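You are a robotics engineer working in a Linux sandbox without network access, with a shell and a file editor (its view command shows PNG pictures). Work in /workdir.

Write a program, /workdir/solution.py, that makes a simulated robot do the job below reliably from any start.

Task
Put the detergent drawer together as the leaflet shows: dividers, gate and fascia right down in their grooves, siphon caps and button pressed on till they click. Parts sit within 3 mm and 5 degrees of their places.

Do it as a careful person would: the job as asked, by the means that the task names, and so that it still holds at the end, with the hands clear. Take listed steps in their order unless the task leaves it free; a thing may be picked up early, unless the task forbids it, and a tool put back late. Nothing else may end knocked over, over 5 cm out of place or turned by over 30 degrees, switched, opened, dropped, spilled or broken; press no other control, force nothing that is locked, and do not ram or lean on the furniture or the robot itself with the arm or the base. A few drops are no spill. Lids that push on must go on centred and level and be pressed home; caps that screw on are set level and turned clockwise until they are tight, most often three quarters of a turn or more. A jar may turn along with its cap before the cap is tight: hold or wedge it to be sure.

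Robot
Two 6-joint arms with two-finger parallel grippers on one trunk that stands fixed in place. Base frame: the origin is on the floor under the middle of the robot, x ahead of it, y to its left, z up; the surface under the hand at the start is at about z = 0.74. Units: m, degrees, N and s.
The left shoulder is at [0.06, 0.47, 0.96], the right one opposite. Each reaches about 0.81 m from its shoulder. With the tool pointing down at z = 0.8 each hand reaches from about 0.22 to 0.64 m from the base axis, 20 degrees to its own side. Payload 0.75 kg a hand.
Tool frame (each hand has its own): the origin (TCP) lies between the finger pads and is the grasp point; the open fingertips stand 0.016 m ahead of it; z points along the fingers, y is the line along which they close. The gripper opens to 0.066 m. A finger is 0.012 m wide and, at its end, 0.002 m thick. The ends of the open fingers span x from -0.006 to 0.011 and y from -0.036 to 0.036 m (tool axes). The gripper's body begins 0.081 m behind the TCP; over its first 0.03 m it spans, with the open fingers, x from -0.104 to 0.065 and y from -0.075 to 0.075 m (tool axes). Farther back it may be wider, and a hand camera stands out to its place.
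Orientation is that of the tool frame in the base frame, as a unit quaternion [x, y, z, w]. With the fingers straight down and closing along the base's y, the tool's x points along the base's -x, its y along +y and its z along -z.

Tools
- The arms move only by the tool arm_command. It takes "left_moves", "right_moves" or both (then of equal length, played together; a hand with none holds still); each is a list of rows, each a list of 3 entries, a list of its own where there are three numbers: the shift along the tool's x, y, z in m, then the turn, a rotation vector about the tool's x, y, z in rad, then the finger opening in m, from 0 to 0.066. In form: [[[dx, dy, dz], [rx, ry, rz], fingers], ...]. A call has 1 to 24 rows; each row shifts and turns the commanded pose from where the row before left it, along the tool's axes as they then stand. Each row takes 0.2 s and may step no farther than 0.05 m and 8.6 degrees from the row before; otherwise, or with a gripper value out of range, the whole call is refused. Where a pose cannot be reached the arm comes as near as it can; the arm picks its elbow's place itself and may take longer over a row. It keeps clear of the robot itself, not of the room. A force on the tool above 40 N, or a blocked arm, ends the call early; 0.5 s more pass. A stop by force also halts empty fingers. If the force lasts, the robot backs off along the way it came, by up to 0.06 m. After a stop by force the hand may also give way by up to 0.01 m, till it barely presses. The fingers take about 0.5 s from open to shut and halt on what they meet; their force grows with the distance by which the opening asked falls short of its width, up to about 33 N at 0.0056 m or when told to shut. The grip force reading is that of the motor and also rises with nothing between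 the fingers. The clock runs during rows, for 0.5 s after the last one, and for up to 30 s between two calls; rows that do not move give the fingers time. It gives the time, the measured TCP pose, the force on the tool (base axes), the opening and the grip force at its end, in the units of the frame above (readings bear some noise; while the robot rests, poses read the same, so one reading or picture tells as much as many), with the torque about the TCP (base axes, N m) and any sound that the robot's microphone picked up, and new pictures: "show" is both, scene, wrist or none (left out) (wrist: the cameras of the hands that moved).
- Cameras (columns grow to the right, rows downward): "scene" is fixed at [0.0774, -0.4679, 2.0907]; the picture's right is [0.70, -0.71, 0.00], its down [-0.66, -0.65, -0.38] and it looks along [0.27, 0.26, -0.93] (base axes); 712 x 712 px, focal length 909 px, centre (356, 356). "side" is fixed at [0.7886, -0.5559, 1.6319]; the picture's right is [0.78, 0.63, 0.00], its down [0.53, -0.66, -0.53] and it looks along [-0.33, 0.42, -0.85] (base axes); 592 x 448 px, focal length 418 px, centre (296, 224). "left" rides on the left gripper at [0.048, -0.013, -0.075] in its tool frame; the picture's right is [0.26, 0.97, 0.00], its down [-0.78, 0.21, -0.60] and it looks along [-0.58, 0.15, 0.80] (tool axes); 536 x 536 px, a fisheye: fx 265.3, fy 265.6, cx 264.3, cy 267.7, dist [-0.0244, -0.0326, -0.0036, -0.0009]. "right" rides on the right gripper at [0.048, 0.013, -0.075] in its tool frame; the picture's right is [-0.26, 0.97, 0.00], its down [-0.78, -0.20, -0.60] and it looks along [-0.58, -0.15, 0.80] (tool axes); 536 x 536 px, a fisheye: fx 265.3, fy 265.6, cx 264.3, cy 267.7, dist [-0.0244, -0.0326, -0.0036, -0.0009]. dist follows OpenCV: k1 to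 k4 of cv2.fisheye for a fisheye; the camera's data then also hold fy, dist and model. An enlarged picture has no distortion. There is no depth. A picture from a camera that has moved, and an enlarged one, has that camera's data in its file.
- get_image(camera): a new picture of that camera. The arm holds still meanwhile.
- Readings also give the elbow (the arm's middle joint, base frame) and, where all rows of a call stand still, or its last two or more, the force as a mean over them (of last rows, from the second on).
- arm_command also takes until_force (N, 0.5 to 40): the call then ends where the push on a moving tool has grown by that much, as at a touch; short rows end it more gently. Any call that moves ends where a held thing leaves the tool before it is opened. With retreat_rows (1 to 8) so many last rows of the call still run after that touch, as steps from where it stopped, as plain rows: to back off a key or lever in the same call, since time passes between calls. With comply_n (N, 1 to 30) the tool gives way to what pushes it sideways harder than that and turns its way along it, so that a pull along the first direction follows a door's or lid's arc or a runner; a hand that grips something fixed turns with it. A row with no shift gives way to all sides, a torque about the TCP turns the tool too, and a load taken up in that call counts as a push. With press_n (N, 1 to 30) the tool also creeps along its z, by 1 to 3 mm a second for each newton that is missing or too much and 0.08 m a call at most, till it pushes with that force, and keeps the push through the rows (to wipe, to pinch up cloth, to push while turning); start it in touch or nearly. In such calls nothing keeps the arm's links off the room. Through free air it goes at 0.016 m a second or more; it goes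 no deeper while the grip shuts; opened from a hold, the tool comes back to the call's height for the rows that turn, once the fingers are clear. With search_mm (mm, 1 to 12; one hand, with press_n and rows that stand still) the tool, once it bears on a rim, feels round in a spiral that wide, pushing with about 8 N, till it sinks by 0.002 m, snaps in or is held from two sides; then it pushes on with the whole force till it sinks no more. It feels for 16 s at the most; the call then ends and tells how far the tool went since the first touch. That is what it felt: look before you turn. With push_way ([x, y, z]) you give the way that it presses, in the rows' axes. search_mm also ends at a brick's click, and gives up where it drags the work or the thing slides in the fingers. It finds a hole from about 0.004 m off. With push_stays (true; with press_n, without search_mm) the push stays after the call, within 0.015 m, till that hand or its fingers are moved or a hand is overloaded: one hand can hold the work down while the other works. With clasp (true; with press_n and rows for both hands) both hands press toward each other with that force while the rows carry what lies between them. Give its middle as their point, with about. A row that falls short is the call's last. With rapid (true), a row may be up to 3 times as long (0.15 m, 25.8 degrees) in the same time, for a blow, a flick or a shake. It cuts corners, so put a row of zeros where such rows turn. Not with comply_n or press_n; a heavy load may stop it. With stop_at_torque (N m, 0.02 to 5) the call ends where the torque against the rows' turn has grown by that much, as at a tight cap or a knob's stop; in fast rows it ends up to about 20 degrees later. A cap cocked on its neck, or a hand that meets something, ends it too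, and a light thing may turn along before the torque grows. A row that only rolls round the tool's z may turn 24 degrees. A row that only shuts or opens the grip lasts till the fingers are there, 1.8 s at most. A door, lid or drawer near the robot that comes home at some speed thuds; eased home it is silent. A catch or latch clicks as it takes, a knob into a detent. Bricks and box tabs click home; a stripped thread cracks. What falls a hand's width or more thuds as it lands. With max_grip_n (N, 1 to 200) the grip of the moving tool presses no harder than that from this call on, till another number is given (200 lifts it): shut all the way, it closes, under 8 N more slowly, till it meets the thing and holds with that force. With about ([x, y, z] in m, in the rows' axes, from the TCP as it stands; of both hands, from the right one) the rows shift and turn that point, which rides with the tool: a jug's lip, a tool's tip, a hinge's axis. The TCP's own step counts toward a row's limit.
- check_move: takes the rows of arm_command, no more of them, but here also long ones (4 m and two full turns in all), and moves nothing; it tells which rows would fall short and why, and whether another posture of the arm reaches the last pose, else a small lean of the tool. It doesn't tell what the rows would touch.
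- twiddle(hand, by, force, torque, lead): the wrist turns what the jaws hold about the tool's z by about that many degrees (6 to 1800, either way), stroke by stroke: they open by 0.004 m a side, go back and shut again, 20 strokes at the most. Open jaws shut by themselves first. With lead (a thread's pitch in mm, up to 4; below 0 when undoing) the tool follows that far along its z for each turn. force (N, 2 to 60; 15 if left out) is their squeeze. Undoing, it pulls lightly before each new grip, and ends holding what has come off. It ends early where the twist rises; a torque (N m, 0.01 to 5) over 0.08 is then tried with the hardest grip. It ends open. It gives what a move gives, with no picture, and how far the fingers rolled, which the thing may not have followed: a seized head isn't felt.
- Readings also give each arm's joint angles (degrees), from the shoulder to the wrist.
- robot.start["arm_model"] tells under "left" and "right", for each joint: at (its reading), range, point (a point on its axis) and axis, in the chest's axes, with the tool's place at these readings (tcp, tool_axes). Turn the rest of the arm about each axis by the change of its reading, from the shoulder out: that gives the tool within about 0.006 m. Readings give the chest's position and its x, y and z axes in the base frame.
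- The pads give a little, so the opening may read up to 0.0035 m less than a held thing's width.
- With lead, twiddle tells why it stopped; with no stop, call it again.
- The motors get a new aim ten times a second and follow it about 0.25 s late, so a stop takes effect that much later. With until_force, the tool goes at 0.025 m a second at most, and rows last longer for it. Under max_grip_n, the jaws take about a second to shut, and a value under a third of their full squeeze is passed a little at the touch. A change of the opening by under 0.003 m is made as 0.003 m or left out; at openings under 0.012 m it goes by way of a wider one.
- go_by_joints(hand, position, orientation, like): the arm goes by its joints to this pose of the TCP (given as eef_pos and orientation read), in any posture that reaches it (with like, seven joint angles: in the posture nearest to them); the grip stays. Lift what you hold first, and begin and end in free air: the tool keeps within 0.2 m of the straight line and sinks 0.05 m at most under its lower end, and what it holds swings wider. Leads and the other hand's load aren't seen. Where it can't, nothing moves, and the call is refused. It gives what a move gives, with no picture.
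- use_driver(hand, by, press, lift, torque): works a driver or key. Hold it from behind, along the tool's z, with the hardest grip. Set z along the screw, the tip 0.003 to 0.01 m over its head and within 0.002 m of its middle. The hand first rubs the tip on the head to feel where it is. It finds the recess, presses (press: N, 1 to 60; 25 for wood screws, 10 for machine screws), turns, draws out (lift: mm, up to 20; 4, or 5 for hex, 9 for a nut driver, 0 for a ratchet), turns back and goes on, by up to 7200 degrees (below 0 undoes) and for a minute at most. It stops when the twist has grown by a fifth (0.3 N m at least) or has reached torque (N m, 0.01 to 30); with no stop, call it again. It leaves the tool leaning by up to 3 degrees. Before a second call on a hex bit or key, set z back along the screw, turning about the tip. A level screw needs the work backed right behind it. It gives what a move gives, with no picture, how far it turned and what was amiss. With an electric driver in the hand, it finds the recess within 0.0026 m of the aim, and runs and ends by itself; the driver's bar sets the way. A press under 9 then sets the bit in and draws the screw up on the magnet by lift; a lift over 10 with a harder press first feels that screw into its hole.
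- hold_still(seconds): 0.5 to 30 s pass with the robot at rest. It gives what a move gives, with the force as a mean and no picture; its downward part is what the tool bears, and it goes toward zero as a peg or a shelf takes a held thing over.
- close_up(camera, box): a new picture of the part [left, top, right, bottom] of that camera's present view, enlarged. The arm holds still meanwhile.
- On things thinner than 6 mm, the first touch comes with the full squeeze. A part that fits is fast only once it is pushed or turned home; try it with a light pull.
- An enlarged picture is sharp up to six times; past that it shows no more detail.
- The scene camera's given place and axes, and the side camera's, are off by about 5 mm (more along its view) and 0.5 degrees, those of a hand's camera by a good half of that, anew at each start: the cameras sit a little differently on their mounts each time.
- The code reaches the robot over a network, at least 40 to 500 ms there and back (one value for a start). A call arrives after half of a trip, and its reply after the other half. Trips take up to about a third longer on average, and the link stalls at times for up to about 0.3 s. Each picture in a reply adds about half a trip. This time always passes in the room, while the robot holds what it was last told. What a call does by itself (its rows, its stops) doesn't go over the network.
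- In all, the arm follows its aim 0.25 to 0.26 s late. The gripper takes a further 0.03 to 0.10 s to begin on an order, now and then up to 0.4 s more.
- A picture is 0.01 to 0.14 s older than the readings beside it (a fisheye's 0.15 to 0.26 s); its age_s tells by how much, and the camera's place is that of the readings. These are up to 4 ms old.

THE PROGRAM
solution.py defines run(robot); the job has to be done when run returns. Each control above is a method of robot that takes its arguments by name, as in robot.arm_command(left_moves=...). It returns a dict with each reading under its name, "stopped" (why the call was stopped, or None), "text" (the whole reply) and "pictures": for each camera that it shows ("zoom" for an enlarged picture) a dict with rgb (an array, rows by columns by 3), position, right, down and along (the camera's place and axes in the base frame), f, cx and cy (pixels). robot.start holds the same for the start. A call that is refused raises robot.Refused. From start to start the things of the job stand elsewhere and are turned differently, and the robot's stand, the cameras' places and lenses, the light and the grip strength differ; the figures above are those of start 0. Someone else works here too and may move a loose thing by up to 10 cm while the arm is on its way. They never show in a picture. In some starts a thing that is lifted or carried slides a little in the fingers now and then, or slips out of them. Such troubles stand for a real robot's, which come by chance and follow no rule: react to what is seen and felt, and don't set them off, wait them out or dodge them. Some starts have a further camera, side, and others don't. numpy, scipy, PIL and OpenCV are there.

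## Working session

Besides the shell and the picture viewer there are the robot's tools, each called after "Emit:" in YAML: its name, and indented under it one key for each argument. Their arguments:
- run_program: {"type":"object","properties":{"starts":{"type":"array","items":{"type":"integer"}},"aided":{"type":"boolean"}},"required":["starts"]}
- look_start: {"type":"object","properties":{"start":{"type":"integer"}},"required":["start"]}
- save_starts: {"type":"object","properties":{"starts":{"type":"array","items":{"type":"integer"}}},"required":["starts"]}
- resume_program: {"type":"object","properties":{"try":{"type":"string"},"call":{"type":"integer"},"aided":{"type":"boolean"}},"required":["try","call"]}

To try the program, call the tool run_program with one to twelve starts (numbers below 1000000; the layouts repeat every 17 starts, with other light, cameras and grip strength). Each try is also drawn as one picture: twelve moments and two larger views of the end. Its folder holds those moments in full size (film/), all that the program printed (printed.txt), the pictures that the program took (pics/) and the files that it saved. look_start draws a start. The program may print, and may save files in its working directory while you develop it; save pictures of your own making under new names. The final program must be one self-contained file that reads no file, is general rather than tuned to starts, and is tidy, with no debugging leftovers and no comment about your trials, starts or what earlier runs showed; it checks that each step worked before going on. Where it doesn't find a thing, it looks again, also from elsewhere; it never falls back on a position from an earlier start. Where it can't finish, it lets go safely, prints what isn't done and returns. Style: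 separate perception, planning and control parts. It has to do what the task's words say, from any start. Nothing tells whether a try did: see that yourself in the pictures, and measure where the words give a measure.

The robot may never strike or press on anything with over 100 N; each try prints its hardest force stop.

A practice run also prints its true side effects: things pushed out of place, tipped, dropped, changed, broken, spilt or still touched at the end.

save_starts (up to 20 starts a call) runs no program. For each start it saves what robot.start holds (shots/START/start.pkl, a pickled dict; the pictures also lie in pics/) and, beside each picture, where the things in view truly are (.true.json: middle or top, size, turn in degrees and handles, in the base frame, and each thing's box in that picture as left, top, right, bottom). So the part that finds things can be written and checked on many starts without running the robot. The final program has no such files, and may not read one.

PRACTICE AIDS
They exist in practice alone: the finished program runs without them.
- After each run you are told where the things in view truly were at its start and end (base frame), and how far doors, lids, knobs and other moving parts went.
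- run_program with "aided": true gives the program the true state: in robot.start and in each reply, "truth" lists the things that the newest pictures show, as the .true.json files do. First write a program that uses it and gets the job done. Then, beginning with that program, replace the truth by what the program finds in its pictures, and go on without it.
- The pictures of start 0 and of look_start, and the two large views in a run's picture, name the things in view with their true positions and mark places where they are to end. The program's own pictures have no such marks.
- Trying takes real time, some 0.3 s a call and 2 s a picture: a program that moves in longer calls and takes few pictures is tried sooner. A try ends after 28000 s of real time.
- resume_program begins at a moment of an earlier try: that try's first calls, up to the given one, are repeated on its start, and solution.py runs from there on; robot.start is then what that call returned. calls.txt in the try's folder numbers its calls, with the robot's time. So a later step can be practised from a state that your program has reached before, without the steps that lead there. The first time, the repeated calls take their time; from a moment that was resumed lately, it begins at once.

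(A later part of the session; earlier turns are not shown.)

```bash
cd /workdir && cat src/47_world.py src/60_arm.py
```

```text
# ======================================================================================
# Perception: keeping track of everything
# ======================================================================================

FIRM_GRIP = (1.0, 0.5, 0.8, 1.2, 2, 1.2)


class Trouble(Exception):
    """A step did not go as planned."""


def cube(middle, half):
    return middle + np.array(box(*[(-half, half)] * 3))


class World:
    """The things on the table, as the fixed cameras and the hands' cameras show them."""

    REGION = np.array(box((0.2, 0.72), (-0.62, 0.48), (TABLE + BOARD,)))

    def __init__(self, robot):
        self.camera = FixedCamera(robot, "scene")
        self.things, self.fixtures, self.edge = [], [], None

    def named(self, name):
        return [thing for thing in self.things if thing.name == name]

    @property
    def drawer(self):
        return self.named("drawer")[0]

    @property
    def boards(self):
        return [thing for thing in self.things if thing.kind.tone == "wood"]

    def loose(self, name=None):
        """The parts, or those of one name, that are not yet in their seats."""
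        return [thing for thing in self.things if not thing.seated and thing.name not in FURNITURE and name in (None, thing.name)]

    def obstacles(self, but=()):
        return [thing for thing in self.things if not thing.held and thing not in but] + self.fixtures

    def survey(self, parts, zoom=3):
        """Finds the furniture and these loose parts from above, with the arms out of the way."""
        view = self.camera.view(self.REGION, zoom)
        if self.edge is None:
            self._place_camera(view)
        chart = Chart(view)
        found = self._find_drawer(view, chart)
        find_all(FURNITURE[1:3], view, chart, found)
        found += [board for board in self.boards if board.name not in [thing.name for thing in found]]
        self.edge = chart.edge if self.edge is None else self.edge
        cloth = chart.cloth()
        if cloth:
            chart.strike_out(cloth)
        found += [thing for thing in self.things if thing.held]
        self._find_loose(view, chart, found, list(FURNITURE[3:]) + parts)
        if not self.fixtures:
            self.fixtures = [self._side_wall()] + [cloth] * bool(cloth)
        note("survey", [(t.name, round(t.score, 2)) for t in found])  #DEV

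    def _place_camera(self, view):
        """Corrects the fixed camera's pose by the drawer and the boards, which stand flat on the table."""
        chart = Chart(view)
        found = self._find_drawer(view, chart)
        find_all(FURNITURE[1:3], view, chart, found)
        for thing in found:
            thing.loosen(15, 0.02, 0.02, 3)
        fit([view], found, [view.frame] + [thing.frame for thing in found], reach=0.004)

    def _find_drawer(self, view, chart):
        """The drawer, and what is in it."""
        if not self.named("drawer"):
            found = []
            find_all(["drawer"], view, chart, found)
            if not found:
                raise Trouble("the drawer is not to be seen")
            return found
        drawer, parts = self.drawer, self.with_parts(self.drawer)[1:]
        white = chart.maps["white"]
        chart.maps["white"] = np.maximum(white, chart.maps["blue"] * any(part.name == "cover" for part in parts))
        guesses = [shifted(T, Z * (TABLE - T[2, 3])) for T in chart.guesses(drawer.kind, [], 3)]
        guesses += [T @ pose(rotation=rot(Z, 180)) for T in guesses]
        chart.maps["white"] = white
        drawer.score = best_fit(view, drawer, [drawer.pose()] + guesses, [], 0.012, parts)
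        if drawer.score < 0.25:
            raise Trouble("the drawer is not to be seen")
        chart.strike_out(drawer, tones=("white", "grey"))
        for part in parts:
            chart.strike_out(part, 3)
        return [drawer] + parts

    def search_from(self, arm, parts):
        """Looks for those of these parts that are missing with a hand's camera."""
        region = apply(arm.camera.frame.world(), box((-0.3, 0.3), (-0.3, 0.3), (0.3,)))
        view = self.look(arm, region)[0]
        chart = Chart(view)
        for thing in self.things:
            if thing.kind.tone != "wood":
                chart.strike_out(thing)
        self._find_loose(view, chart, self.things, parts)

    def _find_loose(self, view, chart, known, names):
        """Makes the known things, and those of these names that the view shows beside them, all there is."""
        missing = [name for name in KINDS for _ in range(names.count(name) - [t.name for t in known].count(name))]
        find_all(missing, view, chart, known)
        self.things = known
        for thing in known:
            if thing.frame.parent is None:
                thing.square_up()
                if thing.name == "cap" and thing.lies():
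                    thing.loosen(1, 1, 0.5, 1)
                    tell_ends(view, thing, fit([view], [thing], [thing.frame], known, 0.001))

    def _side_wall(self):
        """The table ends at a wall on the right: the hands stay near the things on that side."""
        y = min(thing.corners()[:, 1].min() for thing in self.things) / MM - 140
        return Body(solids("other", box((-100, 1000), (y - 200, y), (0, 2000))), Frame(np.eye(4)))

    def look(self, arm, points, detail=None, sought=None, checked=None, doubted=False, aloft=False):
        """Fits the tool and the things in view to the hand's pictures of some points, and of a detail.

        A thing that is sought may have been moved, and if doubted may lie another way round;
        one that is checked may stand off its seat. Aloft, what the hand holds touches nothing else.
        """
        views = [arm.view(region) for region in (points, detail) if region is not None]
        view, tool, doubt = views[0], arm.frame, arm.loosen()
        seen = self._shown_by(view)
        standing = [thing for thing in seen if not thing.held]
        movable = [thing for thing in seen if thing in (arm.holds, checked) or not (thing.seated or thing.held)]
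        for thing in self.things:
            thing.score = 0.0
        if not standing:
            return views
        distance = min(norm(thing.middle() - view.frame.world()[:3, 3]) for thing in standing)
        shift, turn = np.sqrt(np.diag(doubt).reshape(2, 3).max(1))
        reach = 3 * np.hypot(shift, turn * distance)
        if reach > 0.006:
            search(view, standing, [tool], seen, reach, np.degrees(2.5 * turn))
        if sought in standing:
            sought.loosen(15, 0.05, 0.1, 8) if sought.name in FURNITURE else sought.loosen(15, 3, 1, 8)
            search(view, [t for t in self.with_parts(sought) if t in seen], [sought.frame], seen, 0.02, 12)
            if doubted and sought.name not in FURNITURE:
                sought.square_up()
                best_fit(view, sought, [sought.pose()] + rivals(sought, self.boards), seen, 0.003)
        for thing in standing:
            if thing.name == "drawer" or thing.name == "long divider" and thing is sought:
                self._try_lengthwise(view, thing, seen)
        if checked in seen:
            self._try_heights(view, checked, seen)
        if sought and arm.holds in seen:
            self._find_in_hand(views[-1], arm.holds, seen)
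            if aloft:
                self._find_slide(views[-1], arm.holds, seen)
        for thing in movable:
            self._loosen(thing, tool, thing is sought or thing is checked)
        outcome = fit(views, seen, [tool] + [thing.frame for thing in movable], (), 0.003, 0.0008)
        for thing in seen:
            thing.score = outcome.score(thing)
        if max(thing.score for thing in standing) > 0.3:
            arm.calibration.learn(tool.T, outcome.covariance[:6, :6])
        show(views, outcome, arm, seen)  #DEV
        for thing in seen:
            if thing.name == "cap" and not thing.seated and (aloft or not thing.held):
                tell_ends(views[-1], thing, outcome)
        return views

    def _shown_by(self, view):
        return [thing for thing in self.things if thing.name != "leaflet"
                and view.contains(view.project(apply(thing.pose(), thing.kind.skin)), -20).sum() > 4]

    def watch(self, watcher, thing, view):
        """Finds how a part lies between the pads, from its own hand's view and one from the side."""
        side, pads = watcher.view(cube(thing.middle(), max(0.04, 0.8 * thing.kind.radius))), thing.frame.parent.T @ pose(PADS)
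        seen, T, tried = self._shown_by(side), thing.frame.T, []
        watcher.loosen()
        standing = [other for other in seen if not other.held]
        backdrop = fit([side], standing, [watcher.frame], seen, 0.003, 0.0008)
        stride = min(np.degrees(0.005 / thing.kind.radius), 12)
        for turn, across, along in box((0, -1, 1, -2, 2), (0, -5, 5), (0, -5, 5)):
            thing.frame.T = turned(shifted(T, np.array([across, 0, along]) * MM), rot(Y, turn * stride), PADS)
            thing.loosen_about(pads, (3, 0.4, 3, 1, 6, 1))
            merit = fit([side, view], [thing], [thing.frame], self.things, 0.003, 0.0015).merit(thing)
            tried.append((merit - 2 * any((turn, across, along)), thing.frame.T))
        thing.frame.T = max(tried, key=lambda rival: rival[0])[1]
        thing.loosen_about(pads, FIRM_GRIP)
        outcome = fit([side, view], [thing], [thing.frame], self.things, 0.0015, 0.0008)
        outcome.groups += backdrop.groups  #DEV
        show([side, view], outcome, watcher, seen)  #DEV
        note("watched", difference(pose(PADS), thing.frame.T @ inverse(T) @ pose(PADS)) / MM_DEG, np.sort([m for m, _ in tried])[::-1][:45:4].round())  #DEV

    def with_parts(self, thing):
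        return [other for other in self.things if thing.frame in other.frame.chain()]

    def _try_lengthwise(self, view, thing, others):
        """A long thing's long edges fit wherever it is along its length: tries it at several places.

        The long divider, which only its ribs tell from its reverse, is also tried end for end.
        """
        bodies = [part for part in self.with_parts(thing) if part in others]
        T, tried = thing.frame.T, []
        span, turns, tilt = (15, (0,), 0.05) if thing.name == "drawer" else (30, (0, 180), 0.5)
        for turn, shift in itertools.product(turns, range(-span, span + 1, 3)):
            thing.frame.T = T @ pose(shift * MM * X, rot(Z, turn))
            thing.loosen(2, tilt, 0.1, 0.5)
            outcome = fit([view], bodies, [thing.frame], others, 0.002, 0.002)
            merit = sum(map(outcome.merit, bodies))
            if len(turns) > 1:
                merit += outcome.merit(thing, lambda edges: np.abs(edges.along[:, 0]) < 0.5)
            tried.append((merit - 0.1 * abs(shift), thing.frame.T) if shift or turn else (merit + 2, T))
        thing.frame.T = max(tried, key=lambda rival: rival[0])[1]
        if (np.array(gap(T, thing.frame.T)) > (0.001, 90)).any(): note("lengthwise", thing.name, (difference(T, thing.frame.T) / MM_DEG)[[0, 5]], np.array([m for m, _ in tried]).round())  #DEV

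    def _try_heights(self, view, thing, others):
        """A part may have stuck on its way down."""
        T, tried = thing.frame.T, []
        for height in (0, 5, 10, 16, 22, 30):
            thing.frame.T = shifted(T, height * MM * Z)
            self._loosen(thing, None, True)
            outcome = fit([view], [thing], [thing.frame], others, 0.002, 0.002)
            tried.append((outcome.merit(thing) - 3 - 0.1 * height, thing.frame.T) if height else (outcome.merit(thing), T))
        thing.frame.T = max(tried, key=lambda rival: rival[0])[1]
        if thing.frame.T is not T: note("heights", np.array([m for m, _ in tried]))  #DEV

    @staticmethod
    def _find_in_hand(view, thing, others):
        """A held thing may have slid or turned between the pads."""
        T, pads = thing.frame.T, thing.frame.parent.T @ pose(PADS)
        thing.loosen_about(pads, FIRM_GRIP)
        outcome = fit([view], [thing], [thing.frame], others, 0.002, 0.001)
        best = (outcome.merit(thing) + 2 + 0.05 * outcome.amount(thing), T)
        thing.frame.T = thing.as_gripped
        thing.loosen_about(pads, FIRM_GRIP)
        merit = fit([view], [thing], [thing.frame], others, 0.002, 0.001).merit(thing)
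        best = max(best, (merit, thing.frame.T), key=lambda rival: rival[0])
        thing.frame.T = T
        thing.loosen_about(pads, (3, 0.5, 2, 1.5, 6, 1.5))
        for angle, across, along in itertools.product((0, -4, 4, -9, 9), (0, -4, 4), (0, 4)):
            thing.frame.T = turned(shifted(T, np.array([across, 0, along]) * MM), rot(Y, angle), PADS)
            merit = fit([view], [thing], [thing.frame], others, 0.002, 0.001).merit(thing)
            slid = norm(apply(thing.frame.T @ inverse(T), PADS) - PADS) / MM
            best = max(best, (merit - 0.25 * slid ** 2, thing.frame.T), key=lambda rival: rival[0])
        thing.frame.T = best[1]
        note("  in hand", difference(T @ inverse(T) @ pose(PADS), best[1] @ inverse(T) @ pose(PADS)) / MM_DEG)  #DEV

    @staticmethod
    def _find_slide(view, thing, others):
        """A plate that has slid down looks like one that is off centre; but the pads keep it centred."""
        T, tool = thing.frame.T, thing.frame.parent.T
        square, down, tried = thing.between_pads(T), unit(-tool[2, :3] * (1, 0, 1)), []
        for slide in (0, 4):
            thing.frame.T = shifted(square, slide * MM * down)
            thing.loosen_about(tool @ pose(PADS, np.c_[np.cross(Y, down), Y, down]), (1, 0.15, 4, 0.7, 2, 0.7))
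            tried.append((fit([view], [thing], [thing.frame], others, 0.002, 0.0008).merit(thing) - slide / 4, thing.frame.T))
        slid = max(tried, key=lambda rival: rival[0])[1]
        thing.frame.T = slid if norm(apply(slid @ inverse(square), PADS) - PADS) > 0.002 else T
        if thing.frame.T is not T: note("slid in hand", (apply(slid @ inverse(square), PADS) - PADS) / MM)  #DEV

    @staticmethod
    def _loosen(thing, tool, unsure):
        if thing.held:
            thing.loosen_about(tool.T @ pose(PADS), FIRM_GRIP)
        elif thing.kind.tone == "wood":
            thing.loosen(0.5, 0.05, 0.1, 0.2)
        elif thing.name == "drawer":
            thing.loosen(5 if unsure else 2, 0.05, 0.1, 3 if unsure else 1)
        elif thing.seated:
            thing.loosen(*((2, 1, 4, 2) if thing.name == "cover" else (0.35, 1, 5, 0.7)))
        else:
            thing.loosen(5 if unsure else 1.5, 2, 0.7, 4 if unsure else 2)
# ======================================================================================
# Control: one arm
# ======================================================================================

class Arm:
    """Moves one tool to true poses, through its calibration and against its joints' friction."""

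    def __init__(self, robot, side):
        self.robot, self.side = robot, side
        start, model = robot.start, robot.start["arm_model"][side]
        self.kinematics = Kinematics(model, np.array(start["chest position"]))
        reading = pose(start[side + "_eef_pos"], Rotation.from_matrix(np.transpose(model["tool_axes"])).as_matrix())
        self.q = self.kinematics.solve(reading)
        self.calibration = Calibration(self.kinematics, self.q)
        self.frame = Frame(reading)
        self.camera = HandCamera(robot, side, self.frame, reading)
        self.command, self.anchored, self.reply = reading, False, start
        self.opening = self.width = min(start[side + "_width"], WIDEST)
        self.holds, self.held_width, self.heard_click, self.trim = None, 0.0, False, np.zeros(6)
        inward = rot(Z, -92 if side == "left" else 92)
        self.rest = pose(self.kinematics.shoulder + inward @ (0.25, 0, 0.11), inward @ DOWN)
        self.bound_for, self.snags, self.partner = self.rest, [], None

    def tool(self):
        return self.frame.T

    def view(self, points):
        view = self.camera.view(points, self.width)
        view.blockers.append(Body(hand_shapes(self.partner.width), self.partner.frame))
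        return view

    def loosen(self):
        """Lets fits move the tool as far as the calibration is in doubt; tells that covariance."""
        doubt = self.calibration.uncertainty()
        self.frame.expected, self.frame.information = self.tool().copy(), np.linalg.inv(doubt)
        return doubt

    def force(self):
        return np.array(self.reply.get(self.side + "_mean force", self.reply[self.side + "_wrist_force"]))

    def take_reading(self, reading):
        self.q = self.kinematics.solve(reading)
        self.calibration.move_to(self.q)
        self.frame.T = self.calibration.true_pose(self.q)

    def reading_for(self, T):
        return self.kinematics.forward(self.calibration.joints_for(T))

    def _read(self, reply):
        self.reply, self.width = reply, reply[self.side + "_width"]
        self.heard_click |= any(line.startswith("heard") and ("snap" in line or "click" in line)
                                for line in reply["text"].splitlines())
        if "heard" in reply["text"]: note("SOUND", [l for l in reply["text"].splitlines() if "heard" in l])  #DEV
        R = Rotation.from_quat(reply[self.side + "_orientation"]).as_matrix()
        self.take_reading(pose(reply[self.side + "_eef_pos"], R))

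    def _call(self, rows, **options):
        """Plays rows, and raises Trouble unless they ran to their end."""
        self._read(self.robot.arm_command(**{self.side + "_moves": rows}, **options))
        if self.reply["stopped"] or "out of reach" in self.reply["text"]:
            note("STOPPED", self.side, self.reply["stopped"], self.force(), [l for l in self.reply["text"].splitlines() if "reach" in l])  #DEV
            self.command, self.anchored = self.kinematics.forward(self.q), False
            raise Trouble("the %s arm was stopped: %s" % (self.side, self.reply["stopped"] or "out of reach"))

    def has(self, width):
        """Whether the shut fingers hold something about that wide."""
        return max(0.0007, width - 0.0045) < self.width < width + 0.003

    def send(self, commands, **options):
        """Takes the commanded pose through these poses, one a row as far as their steps allow."""
        rows, ends = [], [self.command]
        for goal in commands:
            start = ends[-1]
            distance, angle = gap(start, goal)
            count = int(max(distance / 0.048, angle / 8.3)) + 1
            for k in range(count):
                end = between(start, goal, (k + 1) / count)
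                step = np.round(difference(ends[-1], end), 4)
                rows.append([step[:3].tolist(), step[3:].tolist(), self.opening])
                ends.append(nudged(ends[-1], step))
        for first in range(0, len(rows), 24):
            self.command = ends[min(first + 24, len(rows))]
            self._call(rows[first:first + 24], **options)

    def grip(self, opening):
        self.opening = float(np.clip(opening, 0, WIDEST))
        self.send([self.command] * 2)

    def softness(self, q):
        """For each joint: how far it sags from its command, and how far friction makes it trail."""
        T, points, _ = self.kinematics.links(q)
        lever = norm((0.6 * points[3] + 0.4 * T[:3, 3] - points[0])[:2])
        return (np.radians([0, 2.5 * lever - 0.2, 0.5, 0, 0.05, 0]),
                np.radians([0.12, 1.3 * lever + 0.08, 0.4, 0.15, 0.15, 0.05]))

    def anchor(self):
        """Gives the arm its present pose as an absolute command, from which rows can be counted."""
        T = self.kinematics.forward(self.q - self.softness(self.q)[0])
        self._read(self.robot.go_by_joints(hand=self.side, position=T[:3, 3].tolist(),
                                           orientation=Rotation.from_matrix(T[:3, :3]).as_quat().tolist(),
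                                           like=self.reply[self.side + "_joint angles"]))
        self.command, self.anchored = T, True

    def can_follow(self, path):
        return self.kinematics.slack(np.array(path), 9).min() >= min(1.5, self.kinematics.slack(self.q, 9) - 1)

    def follow(self, path, ease=True):
        """Goes through joint postures, one a row, and then eases the strain on the joints."""
        path = np.array(path)
        if not self.can_follow(path):
            raise Trouble("the %s arm cannot go that way" % self.side)
        ways = np.clip(np.diff(np.vstack([self.q, path]), axis=0) * len(path) / np.radians(0.06), -1, 1)
        strained = [(self.q, 0.7 * ways[0]), *zip(path, ways)]
        if ease:
            strained += [strained[-1]] * 2 + [(path[-1], 0)]
        commands = []
        for q, way in strained:
            sag, drag = self.softness(q)
            commands.append(self.kinematics.forward(q - sag + way * drag))
        self.send(commands)

    def line(self, goal, speed=0.06, ease=True):
        """Takes the tool along a straight line, at about this speed."""
        start = self.tool()
        distance, angle = gap(start, goal)
        count = int(max(distance, np.radians(angle) * 0.25) / (0.2 * speed)) + 1
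        path = [self.calibration.joints_for(between(start, goal, (k + 1) / count)) for k in range(count)]
        self.follow(path, ease)

    def aim(self, goal, way, point, gain, back=0.012):
        """Backs off, comes onto the goal along a way, and trims the next try by the miss of a point of the tool."""
        target = turned(shifted(goal, self.trim[:3]), exp_rot(self.trim[3:]), apply(goal, point) + self.trim[:3])
        distances = np.r_[back, np.linspace(back, 0, int(back / 0.003) + 1)]
        self.follow([self.calibration.joints_for(shifted(target, -d * way)) for d in distances], ease=False)
        miss = np.r_[apply(goal, point) - apply(self.tool(), point), log_rot(goal[:3, :3] @ self.tool()[:3, :3].T)]
        note("  aim", miss / MM_DEG, self.force())  #DEV
        self.trim = np.clip(self.trim + gain * miss, -6 * MM_DEG * (1, 1, 1, 0.3, 0.3, 0.3), 6 * MM_DEG * (1, 1, 1, 0.3, 0.3, 0.3))
        return miss[:3]

    def advance(self, shift, speed=0.01, **options):
        """Goes on by a shift, leaving the strain in the joints as it is."""
        shift = self.reading_for(shifted(self.tool(), shift))[:3, 3] - self.reading_for(self.tool())[:3, 3]
        count = int(norm(shift) / (0.2 * speed)) + 1
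        self.send([shifted(self.command, shift * (k + 1) / count) for k in range(count)], **options)

    def press(self, force, seconds):
        """Pushes straight down with this force."""
        way = self.reading_for(shifted(self.tool(), -0.01 * Z))[:3, 3] - self.reading_for(self.tool())[:3, 3]
        self.anchored = False
        self.send([self.command] * int(seconds / 0.2), press_n=force,
                  push_way=unit(way @ self.command[:3, :3]).tolist())
```

```bash
cd /workdir && cat src/55_stations.py
```

```text
MODEL_PLACE = flat_pose(0.4, 0, TABLE, 0)
POOR = -7.5


def flat_poses(xs, ys, yaws):
    """A grid of poses on the table."""
    poses = np.tile(np.array([flat_pose(0, 0, TABLE, yaw) for yaw in yaws]), (len(xs), len(ys), 1, 1, 1))
    poses[..., 0, 3], poses[..., 1, 3] = xs[:, None, None], ys[:, None]
    return poses


def footprint(corners):
    """Points, a centimetre apart, over the rectangle that these corners cover."""
    low, high = corners.min(0), corners.max(0)
    xs, ys = (np.linspace(a, b, int((b - a) / 0.01) + 2) for a, b in zip(low[:2], high[:2]))
    return np.array(box(xs, ys, (0,)))


def placed(poses, points):
    return np.swapaxes(poses[..., :3, :3] @ points.T + poses[..., :3, 3:], -1, -2)


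def as_far_as(steps, step):
    """The relief of the drawer, at a model place, with all that the leaflet puts in before this step."""
    parts = [Thing(s.name, MODEL_PLACE @ s.seat) for s in steps[:steps.index(step)]]
    return Relief([Thing("drawer", MODEL_PLACE)] + parts)


def step_quality(step, choices, relief, arms, stations):
    """How well a step can be done with the drawer at each of these stations."""
    best = np.full(len(stations), -np.inf)
    for choice in choices:
        quality = choice.quality + choice.leaving(MODEL_PLACE @ step.seat, relief, step.release)[0]
        quality = (quality + sight_quality(choice.arm, step.name, choice.grips)).ravel()
        rows = np.argsort(-quality)[:80]
        rows = rows[quality[rows] > -np.inf]
        if len(rows):
            tools = stations[:, None] @ choice.tools(step.seat).reshape(-1, 4, 4)[rows]
            best = np.maximum(best, (quality[rows] + reach_quality(choice.arm, tools)).max(1))
    if step.clicks:
        tops = placed(stations, apply(step.seat, KINDS[step.name].top[None]))[:, 0]
        best += np.max([pressing_tools(arm, tops, (0, 180))[1].max(1) for arm in arms], 0)
    return best


class Stations:
    """Places to which the drawer can be slid, on a grid through the place where it stands."""

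    CELL, TURN = 0.015, 10

    def __init__(self, world):
        drawer = world.drawer
        (x, y), yaw = drawer.pose()[:2, 3], heading(drawer.pose()[:3, 0])
        steps = [np.arange(min(round((low - at) / self.CELL), -1), max(round((high - at) / self.CELL), 1) + 1)
                 for at, low, high in ((x, 0.29, 0.56), (y, -0.22, 0.16))]
        steps.append(np.arange(-180, 180, self.TURN) // self.TURN)
        self.here = tuple(-axis[0] for axis in steps)
        self.axes = x + steps[0] * self.CELL, y + steps[1] * self.CELL, yaw + steps[2] * self.TURN
        self.poses = flat_poses(*self.axes)
        self.world = world
        self.relief = Relief(world.obstacles(but=world.with_parts(drawer)))
        outline = footprint(drawer.kind.corners)
        self.outline = outline[(np.abs(outline) > np.abs(outline).max(0) - 0.002)[:, :2].any(1)]
        self.crowding = self._crowding(self.poses, self.outline)

    def _crowding(self, poses, outline):
        """From 0 with room all round, over 1 close to something, to 100 in its way or off the table."""
        points = placed(poses, outline)
        low, near, wide = (self.relief.under(points, margin).max(-1) - TABLE for margin in (2, 9, 25))
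        inside = (points[..., 0] - self.world.edge[0] - self.world.edge[1] * points[..., 1]).min(-1)
        return 100.0 * ((low > 0.002) | (inside < 0.005)) + (near > 0.002) + 2 * (wide > 0.03) + (inside < 0.03)

    def qualities(self, step, choices, relief, arms):
        """How well a step can be done at every third station."""
        chosen = (self.crowding < 100) & (np.indices(self.crowding.shape).sum(0) % 3 == sum(self.here) % 3)
        chosen[self.here] = True
        quality = np.full(chosen.shape, -np.inf)
        quality[chosen] = step_quality(step, choices, relief, arms, self.poses[chosen])
        for part in self.world.loose(step.name):
            if not part.held:
                local = placed(np.linalg.inv(self.poses[chosen]), part.kind.skin[::8] @ part.pose()[:3, :3].T + part.pose()[:3, 3])
                distance = norm(np.maximum(np.abs(local[..., :2]) - self.outline[:, :2].max(0), 0), axis=-1).min(1)
                quality[chosen] -= 5 * (1 - ramp(distance, 0.01, 0.055)) ** 2
        if step.name == "fascia":
            quality[chosen] += self.room_for_fascia(step, self.poses[chosen])
        return quality

    def room_for_fascia(self, step, poses):
        """From 0 where the fascia, which juts out and reaches down to the table, has room, to -inf where it has none."""
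        crowding = self._crowding(poses, footprint(apply(step.seat, KINDS[step.name].corners)))
        return np.where(crowding < 100, -2 * crowding, -np.inf)

    def _tolls(self, choices):
        """For the best grips on the drawer: what it costs to be at each station with it."""
        ranked = sorted(((quality, choice, k) for choice in choices for k, quality in enumerate(choice.quality)),
                        key=lambda grip: -grip[0])[:60]
        near = ndimage.binary_dilation(self.crowding < 100) | (np.abs(
            np.moveaxis(np.indices(self.crowding.shape), 0, -1) - self.here).max(-1) < 3)
        tolls = np.full((len(ranked),) + near.shape, np.inf, np.float32)
        for toll, (_, choice, k) in zip(tolls, ranked):
            toll[near] = 1 + 2 * self.crowding[near] - reach_quality(choice.arm, self.poses[near] @ choice.grips.poses[k])
        return ranked, tolls / 100

    def plan_slide(self, choices, qualities):
        """A grip on the drawer, and its way to where the first of the steps can be done and all suit best; or None."""
        if not choices:
            return None
        overall = 0.3 * self.crowding
        for rank, quality in enumerate(q for q in qualities if q.max() > -np.inf):
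            overall = overall + (0.85 ** (rank - 1) if rank else 2) * np.clip(quality.max() - quality, 0.7, 5 if rank else 10)
        possible = qualities[0] > -np.inf
        ranked, tolls = self._tolls(choices)
        costs = np.full(tolls.shape, np.inf, np.float32)
        costs[(slice(None),) + self.here] = [-0.5 * quality for quality, _, _ in ranked]
        for _ in range(40):
            neighbours = ndimage.minimum_filter(costs, footprint=ndimage.generate_binary_structure(3, 1)[None], mode="nearest")
            costs = np.minimum(costs, neighbours + tolls)
        cells = np.moveaxis(np.indices(possible.shape), 0, -1)
        ideal = cells.reshape(-1, 3)[np.argmin(np.where(possible, overall, np.inf))]
        total = costs + np.where(possible, overall, 1000 + self.crowding + np.abs(cells - ideal).sum(-1))
        grip, *cell = np.unravel_index(total.argmin(), total.shape)
        way = [tuple(cell)]
        while way[-1] != self.here:
            around = [tuple(np.clip(np.add(way[-1], move), 0, np.array(possible.shape) - 1)) for move in box(*[(-1, 0, 1)] * 3)]
            way.append(min(around, key=lambda cell: costs[grip][cell]))
        if len(way) == 1:
            return None
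        marks = np.array([[axis[k] for axis, k in zip(self.axes, cell)] for cell in way[::-1]])
        marks[1:-1] = (marks[:-2] + 2 * marks[1:-1] + marks[2:]) / 4
        plan = Plan(-total.min(), ranked[grip][1], ranked[grip][2], self.poses[tuple(cell)])
        plan.way, plan.cell = [flat_pose(x, y, TABLE, yaw) for x, y, yaw in marks], tuple(cell)
        return plan


def free_spots(world, relief, kind, rest):
    """Poses in which a thing rests so on a level spot, and how much room there is around each."""
    spots = flat_poses(np.arange(0.27, 0.6, 0.025), np.arange(-0.5, 0.5, 0.025), np.arange(0, 360, 22.5)).reshape(-1, 4, 4)
    T = kind.resting(rest, 0, 0, 0)
    points = placed(spots, footprint(apply(T, kind.corners)))
    floor = ground(world.boards, spots[:, :3, 3])
    flat = (relief.under(points, 10).max(1) < floor + 0.002) & (relief.under(points, 1).min(1) > floor - 0.002)
    flat &= points[..., 0].min(1) > world.edge[0] + 0.04
    goals = spots[flat] @ T
    goals[:, 2, 3] += floor[flat] - TABLE
    quality = -sum(ramp(relief.under(points[flat], margin).max(1) - floor[flat], 0.003, 0.04) for margin in (20, 35, 55))
    for part in set(world.loose()) & set(relief.bodies):
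        quality -= 2 * (1 - ramp(norm(points[flat] - part.middle(), axis=-1).min(1) - part.kind.radius, 0.03, 0.08))
    quality -= 2 * ramp(np.abs(goals[:, 1, 3]), 0.3, 0.5)
    rows = np.argsort(-quality + 0.3 * np.random.default_rng(0).random(len(quality)))[:1200]
    return goals[rows], quality[rows]


def over_drawer(world, tools):
    """From 0 to 1: how far a leaning hand hangs into the circle in which the drawer turns."""
    hands = tools[..., :3, 3] - 0.11 * tools[..., :3, 2]
    return ramp(lean(tools), 15, 35) * (1 - ramp(norm((hands - world.drawer.middle())[..., :2], axis=-1), 0.17, 0.27))


def plan_setting_down(arms, step, choices, step_relief, world):
    """A way to put a part down so that it can be taken to its seat from there; or None."""
    kind, grips = KINDS[step.name], GRIPS[step.name]
    thing = max(choices, key=lambda choice: choice.quality.max()).thing
    choices = [choice for choice in choices if choice.thing is thing]
    others = world.obstacles(but=[thing])
    relief = Relief(others)
    onward = leaving_quality(MODEL_PLACE @ step.seat @ grips.poses, grips.widths, step_relief, step.release)[0]
    onward = np.tile(onward.reshape(kind.turns, -1).max(0), kind.turns)
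    offers = []
    for rest in kind.steady:
        T = kind.resting(rest, 0, 0, 0)
        goals, quality = free_spots(world, relief, kind, rest)
        again = taking_quality(MODEL_PLACE @ T @ grips.poses, grips, Relief([]), Relief([Thing(step.name, MODEL_PLACE @ T)]))
        again += onward + sight_quality(arms[0], step.name, grips)
        rows = np.argsort(-again)[:60]
        tools = goals[:, None] @ grips.poses[rows]
        again = again[rows] - 2 * over_drawer(world, tools)
        quality += np.max([(again + reach_quality(arm, tools)).max(1) for arm in arms], 0)
        quality -= 3 * (norm(goals[:, :3, 3] - thing.pose()[:3, 3], axis=1) < 0.06) * (goals[:, :3, 2] @ thing.pose()[:3, 2] > 0.8)
        there = np.full(len(goals), -np.inf)
        for choice in choices:
            first = (choice.quality + choice.leaving(MODEL_PLACE @ T, Relief([]), 0.002)[0]).ravel()
            rows = np.argsort(-first)[:60]
            tools = goals[:, None] @ choice.tools(np.eye(4)).reshape(-1, 4, 4)[rows]
            there = np.maximum(there, (first[rows] + reach_quality(choice.arm, tools)).max(1))
        offers += [offer for offer in zip(quality + there, goals) if offer[0] > -np.inf]
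    for _, goal in sorted(offers, key=lambda offer: -offer[0])[:40]:
        plan = plan_move(choices, goal, relief, 0.002, by_sight=False)
        if plan:
            there = Thing(step.name, plan.goal)
            if any(np.isfinite(choice.leaving(MODEL_PLACE @ step.seat, step_relief, step.release)[0][:, choice.grips.seats]).any()
                   for choice in choices_for(arms, [there], others + [there])):
                return plan
    return None


def plan_clearing(world, arms, steps, step):
    """A way to put aside another part that keeps the gripper from this step's part; or None."""
    def ease(but):
        return max((choice.quality.max() for choice in choices_for(arms, wanted, world.obstacles(but))), default=-100)

    wanted = world.loose(step.name)
    near = [part for part in world.loose() if part not in wanted and not part.held
            and any(norm(part.middle() - thing.middle()) < part.kind.radius + thing.kind.radius + 0.08 for thing in wanted)]
    for part in sorted(near, key=lambda part: -ease([part])):
        choices = choices_for(arms, [part], world.obstacles())
        if choices and ease([part]) > ease([]) + 1 or ease(near) > ease([]) + 50:
            later = next(later for later in steps if later.name == part.name and not later.done)
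            plan = choices and plan_setting_down(arms, later, choices, as_far_as(steps, later), world)
            if plan:
                return plan
    return None


def plan_seating(world, arms, step, station):
    """The best way to take a step's part to its seat, were the drawer at this station; or None."""
    drawer = world.drawer
    here, drawer.frame.T = drawer.frame.T, station
    try:
        choices = choices_for(arms, world.loose(step.name), world.obstacles())
        return plan_move(choices, station @ step.seat, Relief(world.obstacles()), step.release)
    finally:
        drawer.frame.T = here


def plan_sliding(world, arms, step, stations, qualities):
    """A way to slide the drawer to a station that keeps its promise when all around it is counted in; or None."""
    choices, quality, cells = choices_for(arms, [world.drawer], world.obstacles()), qualities[0], np.indices(qualities[0].shape)
    for _ in range(12):
        slide = stations.plan_slide(choices, qualities)
        if not slide or quality[slide.cell] == -np.inf:
            return slide
        there = plan_seating(world, arms, step, slide.goal)
        worth = there.quality if there else -np.inf
        note("  station", slide.goal[:2, 3], round(heading(slide.goal[:3, 0])), quality[slide.cell].round(1), round(worth, 1))  #DEV
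        if worth > quality[slide.cell] - 2:
            return slide
        near = (np.abs(np.moveaxis(cells, 0, -1) - slide.cell) <= (3, 3, 2)).all(-1)
        near[stations.here] = False
        quality[near] = np.minimum(quality[near], worth)
        if not quality[stations.here] < quality.max() - 2.5:
            break
    return None


def plan_next(world, arms, steps, step, done_before):
    """What to do next for a step, and the plan: "seat" its part, "slide" the drawer, "set down" or "clear" a part."""
    def want(step):
        anywhere = world.obstacles(but=world.with_parts(world.drawer))
        return step, choices_for(arms, world.loose(step.name), anywhere), as_far_as(steps, step), arms

    choices, step_relief = choices_for(arms, world.loose(step.name), world.obstacles()), as_far_as(steps, step)
    plan, stations = plan_seating(world, arms, step, world.drawer.pose()), Stations(world)
    quality = stations.qualities(*want(step))
    if step.name == "fascia" and stations.room_for_fascia(step, world.drawer.pose()[None]) == -np.inf and done_before.count("slide") < 4:
        plan = None
    if not plan:
        quality[stations.here] = -np.inf
    note("next", step.name, plan and round(plan.quality, 1), quality[stations.here].round(1), "best", quality.max().round(1))  #DEV
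    if quality.max() < POOR and "clear" not in done_before:
        detour = plan_clearing(world, arms, steps, step)
        if detour:
            return "clear", detour
    if quality.max() < POOR and choices and "set down" not in done_before:
        detour = plan_setting_down(arms, step, choices, step_relief, world)
        if detour and detour.quality > quality.max() + 1.5:
            return "set down", detour
    if quality[stations.here] < quality.max() - 2.5 and not (plan and "slide" in done_before):
        qualities = [quality] + [stations.qualities(*want(later)) for later in steps[steps.index(step) + 1:]]
        slide = plan_sliding(world, arms, step, stations, qualities)
        if slide:
            return "slide", slide
    if plan:
        return "seat", plan
    detour = choices and plan_setting_down(arms, step, choices, step_relief, world)
    if not detour and choices and choices[0].thing.held:
        detour = plan_putting_away(world, choices[0].arm)
    detour = detour or plan_clearing(world, arms, steps, step)
    if not detour:
        raise Trouble("there is no way to get the %s to its place" % step.name)
    return "set down", detour


def plan_freeing(world, arms, step):
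    """A way to slide the drawer off whatever may be under its fascia; or None."""
    stations = Stations(world)
    room = stations.room_for_fascia(step, stations.poses) - np.where(stations.crowding < 100, 0, np.inf)
    if room[stations.here] > min(room.max(), 0) - 1:
        return None
    room[stations.here] = -np.inf
    return stations.plan_slide(choices_for(arms, [world.drawer], world.obstacles()), [room])


def plan_again(world, plan, step):
    """The plan brought up to date with what was seen since; None if it has lost much of its worth."""
    relief = Relief(world.obstacles(but=[plan.thing]))
    choices = choices_for([plan.arm], [plan.thing], world.obstacles())
    if step:
        fresh = plan_move(choices, world.drawer.pose() @ step.seat, relief, step.release)
    else:
        fresh = plan_move(choices, plan.goal, relief, 0.002, by_sight=False)
    return fresh if fresh and fresh.quality > plan.quality - 3 else None


def plan_putting_away(world, arm):
    """The best free spot on which to put what an arm holds; askew if it has turned too far between the pads."""
    kind, relief = arm.holds.kind, Relief(world.obstacles())
    choices, closing = choices_for([arm], [arm.holds], []), arm.holds.frame.T[1, :3]
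    offers = []
    for tilt, rest in itertools.product(range(-180, 180, 15), kind.rests):
        R = rest @ rot(closing, tilt)
        tool = pose(rotation=R) @ inverse(arm.holds.frame.T)
        offers += [(abs(tilt) + lean(tool) / 2, R)] * int(level_enough(tool, 50))
    for limit, (_, R) in itertools.product((0.002, 0.02), sorted(offers, key=lambda offer: offer[0])):
        goals, quality = free_spots(world, relief, kind, R)
        quality += reach_quality(arm, goals @ inverse(arm.holds.frame.T))
        for row in np.argsort(-quality)[:20]:
            plan = plan_move(choices, goals[row], relief, limit, by_sight=False)
            if plan:
                return plan
    raise Trouble("there is no room to lay down the %s" % arm.holds.name)


def plan_end_views(arm, cap):
    """Tool poses, the best first, from which the hand's camera faces an end of a lying cap."""
    axis, start = cap.pose()[:3, 2], arm.tool()
    eye = arm.camera.frame.world()[:3, 3] - cap.middle()
    offers = []
    for offset in (0.08, -0.08, 0.11, -0.11, 0.14, -0.14):
        shift = (offset * unit(axis * (1, 1, 0)) - eye) * (1, 1, 0)
        sight = eye + shift - np.sign(offset) * 0.02 * axis
        facing, ahead = np.sign(offset) * unit(sight) @ axis, -unit(sight) @ arm.camera.frame.world()[:3, 2]
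        tool = shifted(start, shift)
        quality = min(facing, 0.55) + 0.3 * min(ahead, 0.8) - norm(shift) / 3 + 0.04 * reach_quality(arm, tool[None])[0]
        if facing > 0.4 and quality > -np.inf:
            offers.append((quality, tool))
    return [tool for _, tool in sorted(offers, key=lambda offer: -offer[0])]


def apart(tools, other):
    """For each tool pose, how far its hand stays from the other arm."""
    elbow, wrist = other.kinematics.links(other.q)[1][2:4]
    points = np.vstack([apply(other.tool(), HAND_POINTS[::3]), np.linspace(elbow, wrist, 12)])
    return cKDTree(points).query(placed(tools, HAND_CORNERS))[0].min(-1)


def plan_side_view(watcher, holder, relief):
    """A way for the free hand to where its camera sees the part in the other one from the side; or None."""
    def axes(ahead, up):
        return np.c_[unit(np.cross(np.cross(ahead, up), ahead)), unit(np.cross(ahead, up)), ahead]

    thing, hand = holder.holds, Body(hand_shapes(holder.width), holder.frame)
    camera, points = watcher.camera.nominal, apply(thing.pose(), thing.kind.skin[:40])
    gaze = axes(unit(unit(FINGERTIP - camera[:3, 3]) + 0.6 * Z), X)
    offers = []
    for yaw, dip, distance in itertools.product(range(0, 360, 15), (20, 28, 36, 44), (0.2, 0.25, 0.3, 0.36)):
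        sight = rot(Z, yaw) @ rot(Y, dip) @ X
        eye = thing.middle() - distance * sight
        turns = np.array([rot(sight, roll) @ axes(sight, Z) @ gaze.T for roll in (0, -30, 30, -60, 60)])
        tools = np.array([pose(eye - R @ camera[:3, 3], R) for R in turns])
        quality = reach_quality(watcher, tools) + (lean(tools) / 52) ** 2 - np.array([0, 0.05, 0.05, 0.2, 0.2])
        if quality.max() > -np.inf:
            hidden = cast([hand, *relief.bodies], eye, unit(points - eye))[0] < norm(points - eye, axis=1)
            quality += 3 * abs(sight @ holder.tool()[:3, 1]) - dip / 30 - 6 * distance - 6 * hidden.mean()
            offers += [offer for offer in zip(quality, tools) if offer[0] > -np.inf]
    for _, tool in sorted(offers, key=lambda offer: -offer[0]):
        if relief.rise(tool[None], WIDEST, 14)[0] < -0.02 and apart(tool[None], holder)[0] > 0.12:
            way = plan_way(watcher, tool, relief)
            if watcher.can_follow(way) and apart(np.array([watcher.calibration.true_pose(q) for q in way]), holder).min() > 0.1:
                return way
    return None


def plan_search(world, arms):
    """Arms and tool poses from which a hand's camera looks down on the boards and on the table between them."""
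    spots = [board.middle() for board in world.boards]
    spots += [np.array([x, y, TABLE]) for x in (0.3, 0.5) for y in (-0.4, -0.2, 0, 0.2, 0.4)]
    turns = np.array([pose(rotation=rot(Z, yaw) @ DOWN @ rot(Y, tilt)) for yaw in range(0, 360, 30) for tilt in (0, 15)])
    for spot in spots:
        offers = []
        for arm in arms:
            tools = turns.copy()
            tools[:, :3, 3] = spot - turns[:, :3, :3] @ apply(arm.camera.nominal, (0, -0.05, 0.25))
            offers += [(quality, arm, tool) for quality, tool in zip(reach_quality(arm, tools), tools)
                       if quality > -np.inf and not arm.holds]
        if offers:
            yield max(offers, key=lambda offer: offer[0])[1:]


class Entry:
    """A held part's way into its guide; poses and shifts of the part are in the drawer's frame."""

    def __init__(self, step, plan, drawer):
        self.step, self.arm, self.thing, self.drawer = step, plan.arm, plan.thing, drawer
        self.goal = inverse(drawer.pose()) @ plan.goal
        self.sight = (self.goal @ inverse(self.thing.frame.T) @ self.arm.camera.frame.T)[:3, 3] - self.goal[:3, 3]
        self.approach = max(step.approaches, key=lambda approach: approach.low @ self.sight)
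        self.feet = np.array([self.approach.low, -self.approach.low]) @ self.goal[:3, :3]
        self.hedge(0, 0)

    def hedge(self, along, across):
        """Moves the aim along and across the camera's line of sight, by so many times the play."""
        x, y = unit(self.sight[:2])
        shift = self.approach.play * (along * x - across * y, along * y + across * x)
        self.mouth = self.approach.start(shifted(self.goal, np.r_[shift, self.step.entry]))

    def way(self):
        return self.drawer.pose()[:3, :3] @ self.approach.way

    def tool_for(self, T):
        return self.drawer.pose() @ T @ inverse(self.thing.frame.T)

    def tool_before(self, distance):
        return self.tool_for(shifted(self.mouth, -distance * self.approach.way))

    def tool_aloft(self):
        return shifted(self.tool_before(0.009), 0.024 * Z)

    def feet_from(self, T):
        return apply(inverse(self.drawer.pose()) @ self.thing.pose(), self.feet) - apply(T, self.feet)

    def off_line(self):
        """How far the feet, going on as they are, would miss their marks, in shares of the play."""
        misses, way = self.feet_from(self.mouth), self.approach.way
        return np.abs((misses - misses[:, 2:] / way[2] * way)[:, :2] / self.approach.play).max()

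    def depths(self):
        return self.step.entry - self.feet_from(self.goal)[:, 2]

    def depth(self):
        return self.depths().min()

    def tips_over(self):
        """Whether the high corner hangs while the low one goes on, so that the part turns between the pads."""
        return np.subtract(*self.depths()) > np.ptp(apply(self.mouth, self.feet)[:, 2]) + 0.0015

    def in_guide(self):
        return np.abs(self.feet_from(self.goal)[:, :2]).max() < (0.007 if self.step.clicks else 0.0035)

    def region(self):
        guide = apply(self.drawer.pose() @ self.goal, self.thing.kind.corners)
        return np.vstack([self.thing.corners(), guide, cube(guide.mean(0), 0.04)])

    def detail(self):
        """What to enlarge besides: a small part, or the end of the fascia that enters first."""
        foot = apply(self.drawer.pose() @ self.mouth, self.feet[0])
        if self.step.clicks:
            return np.vstack([self.thing.corners(), cube(foot, 0.006)])
        if self.step.name == "fascia":
            return cube(foot + 0.02 * Z, 0.025)
```

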